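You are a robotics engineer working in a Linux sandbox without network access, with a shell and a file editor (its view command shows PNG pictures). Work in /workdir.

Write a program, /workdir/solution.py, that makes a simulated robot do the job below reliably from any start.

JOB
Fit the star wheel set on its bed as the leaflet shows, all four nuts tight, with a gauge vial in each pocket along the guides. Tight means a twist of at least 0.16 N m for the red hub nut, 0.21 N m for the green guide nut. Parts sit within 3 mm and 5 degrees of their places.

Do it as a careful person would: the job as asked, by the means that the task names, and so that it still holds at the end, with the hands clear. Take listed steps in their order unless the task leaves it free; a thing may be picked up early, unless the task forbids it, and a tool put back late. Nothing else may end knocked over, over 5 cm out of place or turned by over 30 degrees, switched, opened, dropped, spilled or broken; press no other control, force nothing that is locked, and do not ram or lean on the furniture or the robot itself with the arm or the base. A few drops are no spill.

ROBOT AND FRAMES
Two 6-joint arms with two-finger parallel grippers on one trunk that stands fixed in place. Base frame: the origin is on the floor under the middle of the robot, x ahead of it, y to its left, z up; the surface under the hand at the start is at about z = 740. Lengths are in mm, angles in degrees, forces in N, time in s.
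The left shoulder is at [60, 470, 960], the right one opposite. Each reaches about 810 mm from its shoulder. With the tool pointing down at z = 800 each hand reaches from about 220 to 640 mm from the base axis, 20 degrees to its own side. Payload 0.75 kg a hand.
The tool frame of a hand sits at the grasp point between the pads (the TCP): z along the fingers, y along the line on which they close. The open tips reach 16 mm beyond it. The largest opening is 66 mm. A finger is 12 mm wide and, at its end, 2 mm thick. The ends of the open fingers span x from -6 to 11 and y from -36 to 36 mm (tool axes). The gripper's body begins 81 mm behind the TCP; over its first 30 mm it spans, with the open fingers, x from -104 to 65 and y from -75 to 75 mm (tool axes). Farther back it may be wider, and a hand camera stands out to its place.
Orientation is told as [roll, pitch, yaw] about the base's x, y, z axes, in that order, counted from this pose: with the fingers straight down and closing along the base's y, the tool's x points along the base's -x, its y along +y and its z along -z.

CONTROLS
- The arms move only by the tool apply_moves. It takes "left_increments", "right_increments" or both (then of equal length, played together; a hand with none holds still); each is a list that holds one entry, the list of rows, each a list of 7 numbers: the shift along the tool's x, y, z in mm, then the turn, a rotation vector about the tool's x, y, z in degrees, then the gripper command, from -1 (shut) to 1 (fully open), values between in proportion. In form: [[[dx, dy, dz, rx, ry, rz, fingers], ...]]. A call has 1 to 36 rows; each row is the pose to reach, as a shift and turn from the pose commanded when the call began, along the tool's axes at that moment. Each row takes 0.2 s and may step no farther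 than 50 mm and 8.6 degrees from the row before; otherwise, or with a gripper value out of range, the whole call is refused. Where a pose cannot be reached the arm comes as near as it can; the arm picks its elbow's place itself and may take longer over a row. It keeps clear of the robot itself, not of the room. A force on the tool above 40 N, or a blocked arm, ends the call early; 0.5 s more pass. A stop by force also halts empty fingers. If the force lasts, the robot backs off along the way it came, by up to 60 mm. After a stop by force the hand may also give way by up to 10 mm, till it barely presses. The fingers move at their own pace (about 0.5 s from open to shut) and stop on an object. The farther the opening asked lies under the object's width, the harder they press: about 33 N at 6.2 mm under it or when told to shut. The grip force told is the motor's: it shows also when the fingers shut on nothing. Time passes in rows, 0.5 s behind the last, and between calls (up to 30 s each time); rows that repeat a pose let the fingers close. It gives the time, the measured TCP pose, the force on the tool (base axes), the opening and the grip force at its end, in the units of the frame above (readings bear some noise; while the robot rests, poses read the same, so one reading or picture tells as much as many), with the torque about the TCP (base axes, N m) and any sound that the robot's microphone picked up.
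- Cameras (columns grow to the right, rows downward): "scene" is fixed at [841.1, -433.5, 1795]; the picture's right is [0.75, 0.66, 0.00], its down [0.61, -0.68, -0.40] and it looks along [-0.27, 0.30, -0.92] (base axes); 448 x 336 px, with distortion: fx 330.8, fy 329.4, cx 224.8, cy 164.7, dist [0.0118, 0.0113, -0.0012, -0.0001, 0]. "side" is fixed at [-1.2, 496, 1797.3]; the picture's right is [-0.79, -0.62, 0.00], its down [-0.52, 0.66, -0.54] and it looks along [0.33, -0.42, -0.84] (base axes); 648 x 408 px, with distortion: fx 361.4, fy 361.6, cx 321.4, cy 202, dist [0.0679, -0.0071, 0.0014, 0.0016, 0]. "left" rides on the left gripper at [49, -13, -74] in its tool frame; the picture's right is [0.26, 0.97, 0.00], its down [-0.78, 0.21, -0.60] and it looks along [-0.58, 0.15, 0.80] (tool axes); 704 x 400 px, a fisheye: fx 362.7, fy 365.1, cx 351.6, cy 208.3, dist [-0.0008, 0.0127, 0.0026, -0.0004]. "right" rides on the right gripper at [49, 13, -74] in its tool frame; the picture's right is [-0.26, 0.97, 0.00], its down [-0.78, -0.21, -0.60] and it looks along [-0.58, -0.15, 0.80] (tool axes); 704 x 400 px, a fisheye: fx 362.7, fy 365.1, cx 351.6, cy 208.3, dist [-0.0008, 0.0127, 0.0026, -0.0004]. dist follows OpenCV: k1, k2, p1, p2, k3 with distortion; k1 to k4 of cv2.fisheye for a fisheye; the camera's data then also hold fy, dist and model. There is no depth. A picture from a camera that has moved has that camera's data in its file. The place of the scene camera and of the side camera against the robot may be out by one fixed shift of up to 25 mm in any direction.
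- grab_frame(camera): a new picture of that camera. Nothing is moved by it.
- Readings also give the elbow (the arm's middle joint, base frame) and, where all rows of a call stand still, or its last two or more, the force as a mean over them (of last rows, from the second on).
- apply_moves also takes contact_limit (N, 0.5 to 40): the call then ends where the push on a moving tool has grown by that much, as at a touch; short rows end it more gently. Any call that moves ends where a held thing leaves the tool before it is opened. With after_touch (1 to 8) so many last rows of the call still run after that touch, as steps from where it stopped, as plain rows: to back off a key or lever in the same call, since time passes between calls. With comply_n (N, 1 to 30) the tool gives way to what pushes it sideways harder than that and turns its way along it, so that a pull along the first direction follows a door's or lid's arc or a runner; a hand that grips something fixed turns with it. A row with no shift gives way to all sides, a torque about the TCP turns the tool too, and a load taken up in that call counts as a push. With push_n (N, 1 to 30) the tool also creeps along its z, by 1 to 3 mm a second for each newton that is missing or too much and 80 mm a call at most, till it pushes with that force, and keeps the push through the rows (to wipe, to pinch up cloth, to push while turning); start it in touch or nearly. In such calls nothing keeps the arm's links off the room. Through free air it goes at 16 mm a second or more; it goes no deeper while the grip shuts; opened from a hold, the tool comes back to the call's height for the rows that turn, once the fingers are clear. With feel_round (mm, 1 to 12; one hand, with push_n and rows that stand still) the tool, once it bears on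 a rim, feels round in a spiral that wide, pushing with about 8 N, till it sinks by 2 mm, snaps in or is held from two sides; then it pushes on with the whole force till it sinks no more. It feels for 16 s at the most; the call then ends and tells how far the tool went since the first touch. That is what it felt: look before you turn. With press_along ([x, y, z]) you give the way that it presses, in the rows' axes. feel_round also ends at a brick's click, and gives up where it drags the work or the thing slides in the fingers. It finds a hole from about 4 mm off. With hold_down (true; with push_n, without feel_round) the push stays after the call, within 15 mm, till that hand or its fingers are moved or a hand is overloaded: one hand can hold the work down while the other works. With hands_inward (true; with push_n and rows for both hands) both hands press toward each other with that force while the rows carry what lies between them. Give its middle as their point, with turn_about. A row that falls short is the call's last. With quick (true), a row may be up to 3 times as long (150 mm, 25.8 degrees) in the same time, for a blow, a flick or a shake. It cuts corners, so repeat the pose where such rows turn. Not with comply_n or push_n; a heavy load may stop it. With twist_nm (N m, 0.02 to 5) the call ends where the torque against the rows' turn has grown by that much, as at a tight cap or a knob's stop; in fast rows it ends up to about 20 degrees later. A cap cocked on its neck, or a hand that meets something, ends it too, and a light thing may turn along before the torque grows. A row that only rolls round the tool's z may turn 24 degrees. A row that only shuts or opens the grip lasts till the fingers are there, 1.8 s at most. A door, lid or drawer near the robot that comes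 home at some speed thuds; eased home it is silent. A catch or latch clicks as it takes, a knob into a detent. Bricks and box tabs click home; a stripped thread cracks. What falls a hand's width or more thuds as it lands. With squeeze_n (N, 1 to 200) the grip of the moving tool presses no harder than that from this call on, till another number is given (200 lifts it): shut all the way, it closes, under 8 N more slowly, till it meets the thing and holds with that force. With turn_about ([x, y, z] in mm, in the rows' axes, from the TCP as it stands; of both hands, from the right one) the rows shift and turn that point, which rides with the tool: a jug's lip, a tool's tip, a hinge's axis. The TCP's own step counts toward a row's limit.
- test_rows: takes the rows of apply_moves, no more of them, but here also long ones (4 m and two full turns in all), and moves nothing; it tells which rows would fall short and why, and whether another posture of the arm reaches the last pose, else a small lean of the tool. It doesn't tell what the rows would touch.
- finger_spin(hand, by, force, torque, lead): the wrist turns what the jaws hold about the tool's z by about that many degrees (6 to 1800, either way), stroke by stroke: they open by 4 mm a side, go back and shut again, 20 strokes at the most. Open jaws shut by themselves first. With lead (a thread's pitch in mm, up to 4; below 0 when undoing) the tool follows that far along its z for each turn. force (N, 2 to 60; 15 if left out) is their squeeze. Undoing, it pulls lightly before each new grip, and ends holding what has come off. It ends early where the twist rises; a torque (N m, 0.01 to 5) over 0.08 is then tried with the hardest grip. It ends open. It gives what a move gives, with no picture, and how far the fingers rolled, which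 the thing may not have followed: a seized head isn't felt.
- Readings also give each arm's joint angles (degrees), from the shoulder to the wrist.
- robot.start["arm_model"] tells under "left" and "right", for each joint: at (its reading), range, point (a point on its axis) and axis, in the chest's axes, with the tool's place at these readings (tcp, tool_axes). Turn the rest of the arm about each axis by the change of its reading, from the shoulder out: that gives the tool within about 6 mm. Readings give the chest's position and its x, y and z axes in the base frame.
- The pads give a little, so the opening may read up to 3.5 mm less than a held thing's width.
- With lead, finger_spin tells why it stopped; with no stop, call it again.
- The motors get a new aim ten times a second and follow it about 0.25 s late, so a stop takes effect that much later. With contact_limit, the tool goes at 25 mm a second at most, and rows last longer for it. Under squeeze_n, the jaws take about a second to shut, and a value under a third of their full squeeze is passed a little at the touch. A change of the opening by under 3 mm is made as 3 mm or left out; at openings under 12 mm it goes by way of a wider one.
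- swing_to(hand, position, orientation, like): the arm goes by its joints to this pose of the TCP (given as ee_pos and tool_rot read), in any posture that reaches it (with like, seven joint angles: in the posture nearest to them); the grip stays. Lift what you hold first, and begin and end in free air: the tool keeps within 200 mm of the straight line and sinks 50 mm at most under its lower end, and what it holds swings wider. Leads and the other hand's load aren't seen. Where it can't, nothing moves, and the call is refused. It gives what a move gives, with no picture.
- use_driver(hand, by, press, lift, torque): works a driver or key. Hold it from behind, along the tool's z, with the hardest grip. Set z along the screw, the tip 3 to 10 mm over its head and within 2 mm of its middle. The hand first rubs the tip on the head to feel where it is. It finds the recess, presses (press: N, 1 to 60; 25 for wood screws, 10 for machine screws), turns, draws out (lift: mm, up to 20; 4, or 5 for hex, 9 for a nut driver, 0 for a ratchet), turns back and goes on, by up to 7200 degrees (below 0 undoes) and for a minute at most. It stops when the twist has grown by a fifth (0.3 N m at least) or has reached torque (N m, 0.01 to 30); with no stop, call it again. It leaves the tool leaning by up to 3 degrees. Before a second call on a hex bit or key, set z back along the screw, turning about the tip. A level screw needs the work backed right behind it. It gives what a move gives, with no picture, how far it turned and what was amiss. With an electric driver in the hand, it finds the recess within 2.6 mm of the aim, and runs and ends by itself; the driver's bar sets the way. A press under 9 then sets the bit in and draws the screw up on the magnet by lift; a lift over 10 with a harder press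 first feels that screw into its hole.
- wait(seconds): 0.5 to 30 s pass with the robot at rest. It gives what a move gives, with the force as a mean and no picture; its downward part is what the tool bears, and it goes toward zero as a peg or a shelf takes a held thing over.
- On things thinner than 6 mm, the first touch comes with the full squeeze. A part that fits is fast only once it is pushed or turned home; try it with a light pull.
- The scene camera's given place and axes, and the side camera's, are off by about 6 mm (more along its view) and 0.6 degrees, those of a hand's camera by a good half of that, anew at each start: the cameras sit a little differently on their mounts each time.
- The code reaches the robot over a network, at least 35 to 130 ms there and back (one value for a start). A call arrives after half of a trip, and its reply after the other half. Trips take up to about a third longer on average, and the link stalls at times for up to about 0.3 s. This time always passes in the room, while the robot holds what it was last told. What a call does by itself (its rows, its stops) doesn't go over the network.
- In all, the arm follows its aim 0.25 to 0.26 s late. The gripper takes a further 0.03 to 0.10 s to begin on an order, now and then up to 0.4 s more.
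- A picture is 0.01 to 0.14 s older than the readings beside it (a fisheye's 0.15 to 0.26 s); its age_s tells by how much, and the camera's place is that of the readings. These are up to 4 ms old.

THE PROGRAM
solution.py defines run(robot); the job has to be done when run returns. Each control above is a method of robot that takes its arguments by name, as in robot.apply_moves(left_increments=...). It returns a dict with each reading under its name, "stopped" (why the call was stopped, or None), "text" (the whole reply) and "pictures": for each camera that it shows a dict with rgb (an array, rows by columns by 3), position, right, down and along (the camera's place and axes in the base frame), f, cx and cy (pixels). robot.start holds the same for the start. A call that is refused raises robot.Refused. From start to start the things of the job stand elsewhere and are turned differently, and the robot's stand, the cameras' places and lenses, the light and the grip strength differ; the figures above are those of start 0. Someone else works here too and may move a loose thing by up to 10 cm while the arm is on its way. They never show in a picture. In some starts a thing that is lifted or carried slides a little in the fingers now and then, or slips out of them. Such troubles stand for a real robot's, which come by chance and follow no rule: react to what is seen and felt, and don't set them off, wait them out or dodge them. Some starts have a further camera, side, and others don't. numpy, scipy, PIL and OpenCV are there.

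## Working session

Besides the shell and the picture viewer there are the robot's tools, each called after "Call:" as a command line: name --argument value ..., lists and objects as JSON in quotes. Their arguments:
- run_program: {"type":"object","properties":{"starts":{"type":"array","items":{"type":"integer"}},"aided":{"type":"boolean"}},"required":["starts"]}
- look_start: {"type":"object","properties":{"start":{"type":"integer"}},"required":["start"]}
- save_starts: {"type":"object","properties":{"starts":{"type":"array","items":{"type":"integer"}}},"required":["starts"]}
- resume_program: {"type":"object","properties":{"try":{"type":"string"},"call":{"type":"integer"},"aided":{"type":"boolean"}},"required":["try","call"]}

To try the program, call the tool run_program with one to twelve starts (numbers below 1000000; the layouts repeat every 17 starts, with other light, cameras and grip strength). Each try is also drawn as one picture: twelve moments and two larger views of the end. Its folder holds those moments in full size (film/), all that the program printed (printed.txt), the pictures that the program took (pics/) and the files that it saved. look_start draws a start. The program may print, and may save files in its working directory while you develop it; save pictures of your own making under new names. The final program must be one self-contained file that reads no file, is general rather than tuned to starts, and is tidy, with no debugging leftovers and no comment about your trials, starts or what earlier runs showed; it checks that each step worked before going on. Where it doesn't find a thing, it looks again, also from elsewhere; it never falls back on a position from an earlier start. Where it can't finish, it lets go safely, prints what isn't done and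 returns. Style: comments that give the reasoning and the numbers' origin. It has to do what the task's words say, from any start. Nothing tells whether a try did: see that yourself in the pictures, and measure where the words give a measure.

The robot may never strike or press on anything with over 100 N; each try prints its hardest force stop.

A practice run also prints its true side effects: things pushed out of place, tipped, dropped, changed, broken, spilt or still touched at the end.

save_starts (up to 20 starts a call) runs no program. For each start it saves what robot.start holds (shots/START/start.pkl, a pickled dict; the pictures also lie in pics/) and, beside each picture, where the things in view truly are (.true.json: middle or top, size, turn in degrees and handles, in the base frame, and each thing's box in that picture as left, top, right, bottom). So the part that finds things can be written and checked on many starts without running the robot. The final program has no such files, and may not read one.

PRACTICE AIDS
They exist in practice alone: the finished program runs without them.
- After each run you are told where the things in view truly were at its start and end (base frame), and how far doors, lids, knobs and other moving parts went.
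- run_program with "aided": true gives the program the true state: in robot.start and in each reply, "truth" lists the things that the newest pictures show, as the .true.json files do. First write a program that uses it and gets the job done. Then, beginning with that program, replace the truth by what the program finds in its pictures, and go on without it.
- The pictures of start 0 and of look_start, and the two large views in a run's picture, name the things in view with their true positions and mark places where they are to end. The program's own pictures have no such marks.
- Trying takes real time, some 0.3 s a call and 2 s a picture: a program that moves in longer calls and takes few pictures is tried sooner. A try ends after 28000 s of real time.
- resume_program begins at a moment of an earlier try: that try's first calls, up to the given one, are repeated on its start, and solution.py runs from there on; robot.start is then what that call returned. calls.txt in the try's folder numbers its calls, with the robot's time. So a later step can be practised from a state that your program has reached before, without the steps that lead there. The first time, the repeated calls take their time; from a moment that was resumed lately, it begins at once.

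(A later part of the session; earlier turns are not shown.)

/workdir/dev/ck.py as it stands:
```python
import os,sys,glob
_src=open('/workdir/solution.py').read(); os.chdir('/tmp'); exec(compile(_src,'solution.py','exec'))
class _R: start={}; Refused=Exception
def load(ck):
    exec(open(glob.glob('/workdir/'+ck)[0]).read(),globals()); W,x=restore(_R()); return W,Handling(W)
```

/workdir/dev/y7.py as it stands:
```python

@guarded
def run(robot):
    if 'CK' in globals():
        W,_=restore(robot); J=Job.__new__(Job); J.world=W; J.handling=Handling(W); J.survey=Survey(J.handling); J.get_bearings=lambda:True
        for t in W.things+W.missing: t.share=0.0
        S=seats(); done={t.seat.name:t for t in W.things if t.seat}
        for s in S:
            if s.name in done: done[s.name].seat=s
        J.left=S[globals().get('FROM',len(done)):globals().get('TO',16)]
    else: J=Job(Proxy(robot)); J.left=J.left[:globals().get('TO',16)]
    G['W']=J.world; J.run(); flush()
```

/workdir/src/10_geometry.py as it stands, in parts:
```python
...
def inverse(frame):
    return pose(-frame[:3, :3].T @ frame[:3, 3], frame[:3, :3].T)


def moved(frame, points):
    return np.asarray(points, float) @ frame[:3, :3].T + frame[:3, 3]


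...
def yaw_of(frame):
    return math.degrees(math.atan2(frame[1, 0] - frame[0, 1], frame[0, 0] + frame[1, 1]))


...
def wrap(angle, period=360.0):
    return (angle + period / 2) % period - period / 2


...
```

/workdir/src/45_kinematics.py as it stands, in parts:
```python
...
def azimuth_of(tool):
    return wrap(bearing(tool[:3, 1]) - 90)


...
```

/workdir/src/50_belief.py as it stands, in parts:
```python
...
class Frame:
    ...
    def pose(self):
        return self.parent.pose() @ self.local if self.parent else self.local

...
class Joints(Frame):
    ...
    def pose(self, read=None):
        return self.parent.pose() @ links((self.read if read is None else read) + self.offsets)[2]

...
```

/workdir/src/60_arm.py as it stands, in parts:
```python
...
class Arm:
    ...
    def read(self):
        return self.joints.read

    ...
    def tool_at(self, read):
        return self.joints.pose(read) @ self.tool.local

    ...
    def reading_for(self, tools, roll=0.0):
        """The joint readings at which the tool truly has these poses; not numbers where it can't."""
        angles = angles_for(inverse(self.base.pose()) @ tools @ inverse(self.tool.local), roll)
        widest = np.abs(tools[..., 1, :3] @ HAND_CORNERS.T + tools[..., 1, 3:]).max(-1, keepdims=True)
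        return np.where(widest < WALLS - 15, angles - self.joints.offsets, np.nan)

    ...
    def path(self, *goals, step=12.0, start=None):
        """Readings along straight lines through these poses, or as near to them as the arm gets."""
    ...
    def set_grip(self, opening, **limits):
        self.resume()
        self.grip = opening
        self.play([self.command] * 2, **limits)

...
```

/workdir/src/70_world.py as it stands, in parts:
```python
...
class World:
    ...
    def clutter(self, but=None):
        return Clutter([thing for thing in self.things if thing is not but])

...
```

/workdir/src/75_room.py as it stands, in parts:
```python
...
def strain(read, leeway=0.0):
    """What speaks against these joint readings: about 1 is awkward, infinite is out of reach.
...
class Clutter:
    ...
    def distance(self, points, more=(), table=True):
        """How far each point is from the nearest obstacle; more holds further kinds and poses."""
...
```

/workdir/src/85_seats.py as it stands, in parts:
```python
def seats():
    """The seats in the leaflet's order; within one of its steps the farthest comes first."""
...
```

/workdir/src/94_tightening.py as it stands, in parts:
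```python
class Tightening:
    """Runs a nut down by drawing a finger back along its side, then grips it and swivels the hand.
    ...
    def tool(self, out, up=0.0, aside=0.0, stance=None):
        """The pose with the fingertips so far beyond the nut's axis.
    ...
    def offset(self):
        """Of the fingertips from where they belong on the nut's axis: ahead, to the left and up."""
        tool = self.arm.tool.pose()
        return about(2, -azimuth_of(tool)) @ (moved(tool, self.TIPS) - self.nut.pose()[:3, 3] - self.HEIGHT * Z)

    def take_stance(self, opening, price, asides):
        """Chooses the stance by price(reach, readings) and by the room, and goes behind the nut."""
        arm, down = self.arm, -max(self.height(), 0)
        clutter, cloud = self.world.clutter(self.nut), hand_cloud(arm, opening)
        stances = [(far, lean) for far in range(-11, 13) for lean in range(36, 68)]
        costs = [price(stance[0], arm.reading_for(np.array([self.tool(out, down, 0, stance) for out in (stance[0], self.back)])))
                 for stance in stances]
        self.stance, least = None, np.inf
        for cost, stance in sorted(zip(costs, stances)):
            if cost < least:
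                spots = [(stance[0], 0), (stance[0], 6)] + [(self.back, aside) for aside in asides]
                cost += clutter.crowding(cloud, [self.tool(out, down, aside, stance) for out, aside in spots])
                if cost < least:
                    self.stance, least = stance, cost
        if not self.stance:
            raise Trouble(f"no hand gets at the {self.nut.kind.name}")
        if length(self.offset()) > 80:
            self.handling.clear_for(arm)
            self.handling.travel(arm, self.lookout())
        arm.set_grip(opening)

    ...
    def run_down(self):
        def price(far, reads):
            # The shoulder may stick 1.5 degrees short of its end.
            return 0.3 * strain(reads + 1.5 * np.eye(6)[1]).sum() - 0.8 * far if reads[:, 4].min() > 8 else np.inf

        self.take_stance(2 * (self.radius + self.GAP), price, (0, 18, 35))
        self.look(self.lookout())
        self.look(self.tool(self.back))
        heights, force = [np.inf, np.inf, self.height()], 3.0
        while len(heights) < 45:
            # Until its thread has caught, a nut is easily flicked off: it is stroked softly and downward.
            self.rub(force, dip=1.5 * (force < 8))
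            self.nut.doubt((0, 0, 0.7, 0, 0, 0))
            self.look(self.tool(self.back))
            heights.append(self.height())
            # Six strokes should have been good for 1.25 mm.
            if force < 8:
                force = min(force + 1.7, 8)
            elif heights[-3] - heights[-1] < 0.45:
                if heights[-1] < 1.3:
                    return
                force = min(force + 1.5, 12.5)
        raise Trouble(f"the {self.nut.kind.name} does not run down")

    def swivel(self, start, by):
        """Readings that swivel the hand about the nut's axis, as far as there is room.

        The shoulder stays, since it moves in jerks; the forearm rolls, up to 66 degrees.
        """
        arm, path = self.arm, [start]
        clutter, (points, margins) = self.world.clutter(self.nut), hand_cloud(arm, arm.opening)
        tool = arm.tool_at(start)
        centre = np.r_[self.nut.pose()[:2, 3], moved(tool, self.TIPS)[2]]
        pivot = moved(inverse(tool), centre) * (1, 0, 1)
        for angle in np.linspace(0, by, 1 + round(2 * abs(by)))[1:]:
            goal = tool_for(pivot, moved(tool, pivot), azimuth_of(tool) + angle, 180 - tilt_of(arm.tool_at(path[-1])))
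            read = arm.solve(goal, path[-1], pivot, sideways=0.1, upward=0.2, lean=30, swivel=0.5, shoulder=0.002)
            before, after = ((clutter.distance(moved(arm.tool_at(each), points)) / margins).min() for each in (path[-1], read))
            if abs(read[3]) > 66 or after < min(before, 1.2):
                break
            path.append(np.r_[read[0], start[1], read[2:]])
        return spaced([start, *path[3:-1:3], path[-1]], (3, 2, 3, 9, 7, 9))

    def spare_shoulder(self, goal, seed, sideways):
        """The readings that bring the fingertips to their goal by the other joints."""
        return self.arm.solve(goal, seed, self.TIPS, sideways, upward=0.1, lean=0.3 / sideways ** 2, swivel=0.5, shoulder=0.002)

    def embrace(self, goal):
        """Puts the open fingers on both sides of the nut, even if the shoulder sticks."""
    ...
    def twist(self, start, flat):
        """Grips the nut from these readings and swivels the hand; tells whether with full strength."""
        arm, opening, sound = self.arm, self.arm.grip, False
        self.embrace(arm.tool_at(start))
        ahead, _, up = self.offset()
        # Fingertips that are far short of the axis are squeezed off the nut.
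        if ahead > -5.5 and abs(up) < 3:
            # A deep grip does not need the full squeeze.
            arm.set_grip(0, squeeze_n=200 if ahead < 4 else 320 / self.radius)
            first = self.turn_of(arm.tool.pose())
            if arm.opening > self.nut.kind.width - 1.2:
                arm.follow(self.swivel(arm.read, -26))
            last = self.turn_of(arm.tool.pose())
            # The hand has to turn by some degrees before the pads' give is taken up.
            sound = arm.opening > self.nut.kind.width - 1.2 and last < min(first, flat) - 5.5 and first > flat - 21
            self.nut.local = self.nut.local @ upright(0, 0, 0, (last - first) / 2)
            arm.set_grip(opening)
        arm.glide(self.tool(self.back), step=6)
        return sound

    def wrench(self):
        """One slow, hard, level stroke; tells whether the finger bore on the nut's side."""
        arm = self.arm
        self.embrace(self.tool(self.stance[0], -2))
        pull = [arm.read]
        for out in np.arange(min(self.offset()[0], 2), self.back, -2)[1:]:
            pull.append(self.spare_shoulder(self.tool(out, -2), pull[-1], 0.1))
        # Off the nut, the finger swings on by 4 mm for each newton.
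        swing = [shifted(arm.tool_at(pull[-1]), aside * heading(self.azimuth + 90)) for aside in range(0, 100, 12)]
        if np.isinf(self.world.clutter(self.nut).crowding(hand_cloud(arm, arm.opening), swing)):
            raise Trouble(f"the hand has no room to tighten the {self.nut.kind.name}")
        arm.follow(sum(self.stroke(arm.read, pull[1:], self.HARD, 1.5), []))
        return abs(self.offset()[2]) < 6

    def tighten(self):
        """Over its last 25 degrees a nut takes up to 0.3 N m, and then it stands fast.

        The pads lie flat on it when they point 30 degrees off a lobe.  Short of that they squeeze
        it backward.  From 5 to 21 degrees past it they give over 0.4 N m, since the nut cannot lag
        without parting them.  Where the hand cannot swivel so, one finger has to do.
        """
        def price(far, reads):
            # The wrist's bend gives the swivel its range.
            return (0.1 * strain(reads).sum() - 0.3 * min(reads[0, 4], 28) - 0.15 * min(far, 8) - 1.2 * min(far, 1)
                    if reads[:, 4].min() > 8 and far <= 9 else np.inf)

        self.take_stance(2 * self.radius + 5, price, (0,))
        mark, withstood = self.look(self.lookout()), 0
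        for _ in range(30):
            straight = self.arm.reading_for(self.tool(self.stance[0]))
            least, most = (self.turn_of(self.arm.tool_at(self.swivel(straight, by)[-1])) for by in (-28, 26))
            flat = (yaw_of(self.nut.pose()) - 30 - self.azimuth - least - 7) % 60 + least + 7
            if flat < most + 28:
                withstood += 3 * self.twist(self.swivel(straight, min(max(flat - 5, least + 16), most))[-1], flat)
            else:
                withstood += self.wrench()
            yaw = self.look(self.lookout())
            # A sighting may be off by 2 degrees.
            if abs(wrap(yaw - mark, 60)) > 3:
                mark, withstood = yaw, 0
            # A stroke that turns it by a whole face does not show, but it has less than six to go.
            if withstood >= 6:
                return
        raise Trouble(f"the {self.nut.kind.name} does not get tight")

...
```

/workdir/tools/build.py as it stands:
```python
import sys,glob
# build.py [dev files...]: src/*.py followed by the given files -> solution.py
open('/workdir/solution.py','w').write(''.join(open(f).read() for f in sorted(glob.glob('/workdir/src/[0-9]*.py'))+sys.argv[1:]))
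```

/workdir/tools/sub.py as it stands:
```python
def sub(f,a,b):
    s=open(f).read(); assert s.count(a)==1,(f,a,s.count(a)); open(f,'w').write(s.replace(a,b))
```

```bash
cd /workdir; cat > /tmp/e.py <<'EOF'
from sub import sub
f='src/94_tightening.py'
sub(f,'''def take_stance(self, opening, price, asides):''','''def take_stance(self, opening, price, steepest, asides):''')
sub(f,'''for lean in range(36, 68)]''','''for lean in range(steepest, 68)]''')
sub(f,'''price, (0, 18, 35))''','''price, 36, (0, 18, 35))''')
sub(f,'''        pivot = moved(inverse(tool), centre) * (1, 0, 1)
''','''        pivot = moved(inverse(tool), centre) * (1, 0, 1)
        room = min(1.2, (clutter.distance(moved(tool, points)) / margins).min() - 0.1)
''')
sub(f,'''            before, after = ((clutter.distance(moved(arm.tool_at(each), points)) / margins).min() for each in (path[-1], read))
            if abs(read[3]) > 66 or after < min(before, 1.2):
''','''            if abs(read[3]) > max(66, abs(start[3])) or (clutter.distance(moved(arm.tool_at(read), points)) / margins).min() < room:
''')
sub(f,'''            # A deep grip does not need the full squeeze.
            arm.set_grip(0, squeeze_n=200 if ahead < 4 else 320 / self.radius)
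''','''            # The full squeeze on a green nut, and as much twist on the red one.
            arm.set_grip(0, squeeze_n=450 / self.radius)
''')
sub(f,'''last < min(first, flat) - 5.5 and first > flat - 21''','''last < min(first - 5.5, flat - 11) and first > flat - 21''')
sub(f,'''        """One slow, hard, level stroke; tells whether the finger bore on the nut's side."""
        arm = self.arm
        self.embrace(self.tool(self.stance[0], -2))
        pull = [arm.read]
        for out in np.arange(min(self.offset()[0], 2), self.back, -2)[1:]:
            pull.append(self.spare_shoulder(self.tool(out, -2), pull[-1], 0.1))
''','''        """One slow, hard stroke; tells whether the finger stayed low, for it slips if it rides up."""
        arm = self.arm
        self.embrace(self.tool(min(self.stance[0], -2), -2))
        pull = [arm.read]
        for out, up in np.linspace((self.offset()[0], -2), (self.back + 1, -4), 8)[1:]:
            pull.append(self.spare_shoulder(self.tool(out, up), pull[-1], 0.1))
''')
sub(f,'''        return abs(self.offset()[2]) < 6
''','''        return self.offset()[2] < 2
''')
sub(f,'''        """Over its last 25 degrees a nut takes up to 0.3 N m, and then it stands fast.

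        The pads lie flat on it when they point 30 degrees off a lobe.  Short of that they squeeze
        it backward.  From 5 to 21 degrees past it they give over 0.4 N m, since the nut cannot lag
        without parting them.  Where the hand cannot swivel so, one finger has to do.
        """''','''        """Turns the nut on till it withstands two twists or six hard strokes.

        The pads lie flat on it when they point 30 degrees off a lobe.  Short of that they squeeze
        it backward.  From 11 to 21 degrees past it they give over 0.4 N m, since the nut cannot lag
        without parting them.  Where the hand cannot swivel so, one finger has to do.
        """''')
sub(f,'''min(reads[0, 4], 28)''','''min(reads[0, 4], 36)''')
sub(f,'''self.take_stance(2 * self.radius + 5, price, (0,))''','''self.take_stance(2 * self.radius + 5, price, 28, (0,))''')
sub(f,'''for by in (-28, 26))
            flat = (yaw_of(self.nut.pose()) - 30 - self.azimuth - least - 7) % 60 + least + 7
            if flat < most + 28:
                withstood += 3 * self.twist(self.swivel(straight, min(max(flat - 5, least + 16), most))[-1], flat)''','''for by in (-30, 28))
            flat = (yaw_of(self.nut.pose()) - 30 - self.azimuth - least - 11) % 60 + least + 11
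            if flat < most + 25:
                withstood += 3 * self.twist(self.swivel(straight, min(max(flat - 3, least + 16), most))[-1], flat)''')
sub(f,'''            # A sighting may be off by 2 degrees.
            if abs(wrap(yaw - mark, 60)) > 3:''','''            # A sighting may be off by 2 degrees, and even a tight nut creeps a little.
            if abs(wrap(yaw - mark, 60)) > 3 + withstood / 3:''')
EOF
PYTHONPATH=tools python /tmp/e.py; python tools/build.py dev/h.py
cat > /tmp/rg.py <<'EOF'
exec(open('/workdir/dev/ck.py').read())
import time
for s in sys.argv[1:]:
  for k in (8,9,10,11):
    try: W,H=load(f'runs/044_start{s}/ck_on{k}_*')
    except Exception as e: continue
    seat=seats()[k]; nut=[t for t in W.things if t.seat and t.seat.name==seat.name][0]
    nut.local=nut.local@pose((0,0,-7.3))
    T=Tightening(H,nut,seat); H.travel=lambda *a:None; H.clear_for=lambda a:None; T.arm.set_grip=lambda o:setattr(T.arm,'opening',o)
    def price(far, reads):
            return (0.1 * strain(reads).sum() - 0.3 * min(reads[0, 4], 36) - 0.15 * min(far, 8) - 1.2 * min(far, 1)
                    if reads[:, 4].min() > 8 and far <= 9 else np.inf)
    T.take_stance(2*T.radius+5,price,28,(0,)); arm=T.arm
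    def rng():
        st=arm.reading_for(T.tool(T.stance[0])); e=[T.swivel(st,by)[-1] for by in (-35,35)]
        return T.stance,'q1 %.1f bend %.0f'%(st[1],st[4]),[(round(azimuth_of(arm.tool_at(x))-T.azimuth),round(x[3])) for x in e]
    out=[rng()]; s0=T.stance
    print(s,k,*out)
EOF
for s in "103 105" "106 107" "108 111" "112 114" "115 116" "117 118"; do python /tmp/rg.py $s > "/tmp/rg_${s// /_}.txt" 2>&1 & done; wait; cat /tmp/rg_*.txt | sort -k2,2n -k1,1n
```

```text
103 8 ((-4, 60), 'q1 70.2 bend 16', [(-6, -34), (2, 10)])
105 8 ((8, 45), 'q1 68.6 bend 37', [(-27, -64), (21, 45)])
106 8 ((0, 63), 'q1 70.3 bend 9', [(-5, -43), (2, 26)])
107 8 ((8, 42), 'q1 67.0 bend 37', [(-29, -65), (27, 57)])
108 8 ((-2, 62), 'q1 70.2 bend 12', [(-5, -48), (2, 13)])
111 8 ((1, 57), 'q1 70.1 bend 17', [(-11, -49), (4, 13)])
112 8 ((0, 61), 'q1 70.2 bend 12', [(-6, -38), (2, 17)])
114 8 ((1, 58), 'q1 70.1 bend 16', [(-11, -65), (3, 8)])
115 8 ((1, 57), 'q1 70.3 bend 17', [(-10, -42), (4, 15)])
116 8 ((9, 44), 'q1 67.6 bend 36', [(-27, -65), (21, 41)])
117 8 ((1, 60), 'q1 69.9 bend 13', [(-7, -41), (3, 13)])
118 8 ((1, 59), 'q1 70.1 bend 14', [(-9, -53), (3, 16)])
105 9 ((9, 28), 'q1 45.2 bend 38', [(-35, -55), (35, 61)])
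106 9 ((9, 28), 'q1 53.9 bend 46', [(-35, -34), (35, 41)])
107 9 ((9, 28), 'q1 43.3 bend 34', [(-34, -55), (34, 58)])
108 9 ((9, 28), 'q1 54.2 bend 48', [(-35, -42), (35, 33)])
111 9 ((8, 30), 'q1 50.4 bend 38', [(-35, -62), (35, 60)])
112 9 ((9, 28), 'q1 53.5 bend 45', [(-35, -38), (35, 40)])
114 9 ((9, 28), 'q1 52.1 bend 43', [(-35, -43), (35, 36)])
115 9 ((8, 30), 'q1 50.6 bend 38', [(-35, -60), (34, 59)])
116 9 ((8, 28), 'q1 44.1 bend 36', [(-34, -56), (34, 56)])
117 9 ((9, 28), 'q1 52.6 bend 44', [(-35, -42), (35, 37)])
118 9 ((9, 28), 'q1 52.6 bend 43', [(-35, -38), (35, 43)])
105 10 ((9, 28), 'q1 51.1 bend 41', [(-35, -45), (35, 40)])
106 10 ((8, 31), 'q1 62.0 bend 51', [(-35, -39), (35, 40)])
107 10 ((9, 28), 'q1 51.8 bend 45', [(-35, -38), (35, 43)])
108 10 ((8, 29), 'q1 61.5 bend 51', [(-35, -30), (35, 37)])
111 10 ((9, 32), 'q1 61.7 bend 48', [(-35, -46), (35, 39)])
112 10 ((9, 32), 'q1 61.8 bend 50', [(-35, -40), (35, 45)])
114 10 ((9, 32), 'q1 61.6 bend 48', [(-35, -46), (35, 40)])
115 10 ((9, 30), 'q1 61.7 bend 49', [(-35, -39), (35, 34)])
116 10 ((9, 28), 'q1 50.7 bend 40', [(-35, -44), (35, 42)])
117 10 ((9, 30), 'q1 61.9 bend 51', [(-35, -33), (35, 39)])
118 10 ((9, 30), 'q1 61.8 bend 51', [(-35, -32), (35, 39)])
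105 11 ((9, 28), 'q1 58.0 bend 53', [(-35, -29), (35, 35)])
106 11 ((9, 37), 'q1 61.6 bend 43', [(-34, -62), (33, 63)])
107 11 ((9, 28), 'q1 54.8 bend 47', [(-35, -33), (35, 36)])
108 11 ((9, 37), 'q1 61.7 bend 45', [(-33, -64), (34, 62)])
111 11 ((8, 38), 'q1 57.8 bend 36', [(-30, -63), (32, 63)])
112 11 ((9, 36), 'q1 61.8 bend 44', [(-35, -61), (35, 65)])
114 11 ((9, 38), 'q1 58.3 bend 38', [(-30, -63), (32, 63)])
115 11 ((8, 38), 'q1 58.0 bend 36', [(-30, -62), (30, 63)])
116 11 ((8, 28), 'q1 56.0 bend 50', [(-35, -32), (35, 35)])
117 11 ((8, 35), 'q1 61.6 bend 45', [(-35, -56), (35, 51)])
118 11 ((9, 35), 'q1 61.8 bend 45', [(-35, -51), (35, 56)])
```

```bash
cd /workdir; python tools/build.py dev/h.py dev/spy.py dev/y7.py; python -c "import ast;ast.parse(open('solution.py').read())"
```

```text
(no output)
```

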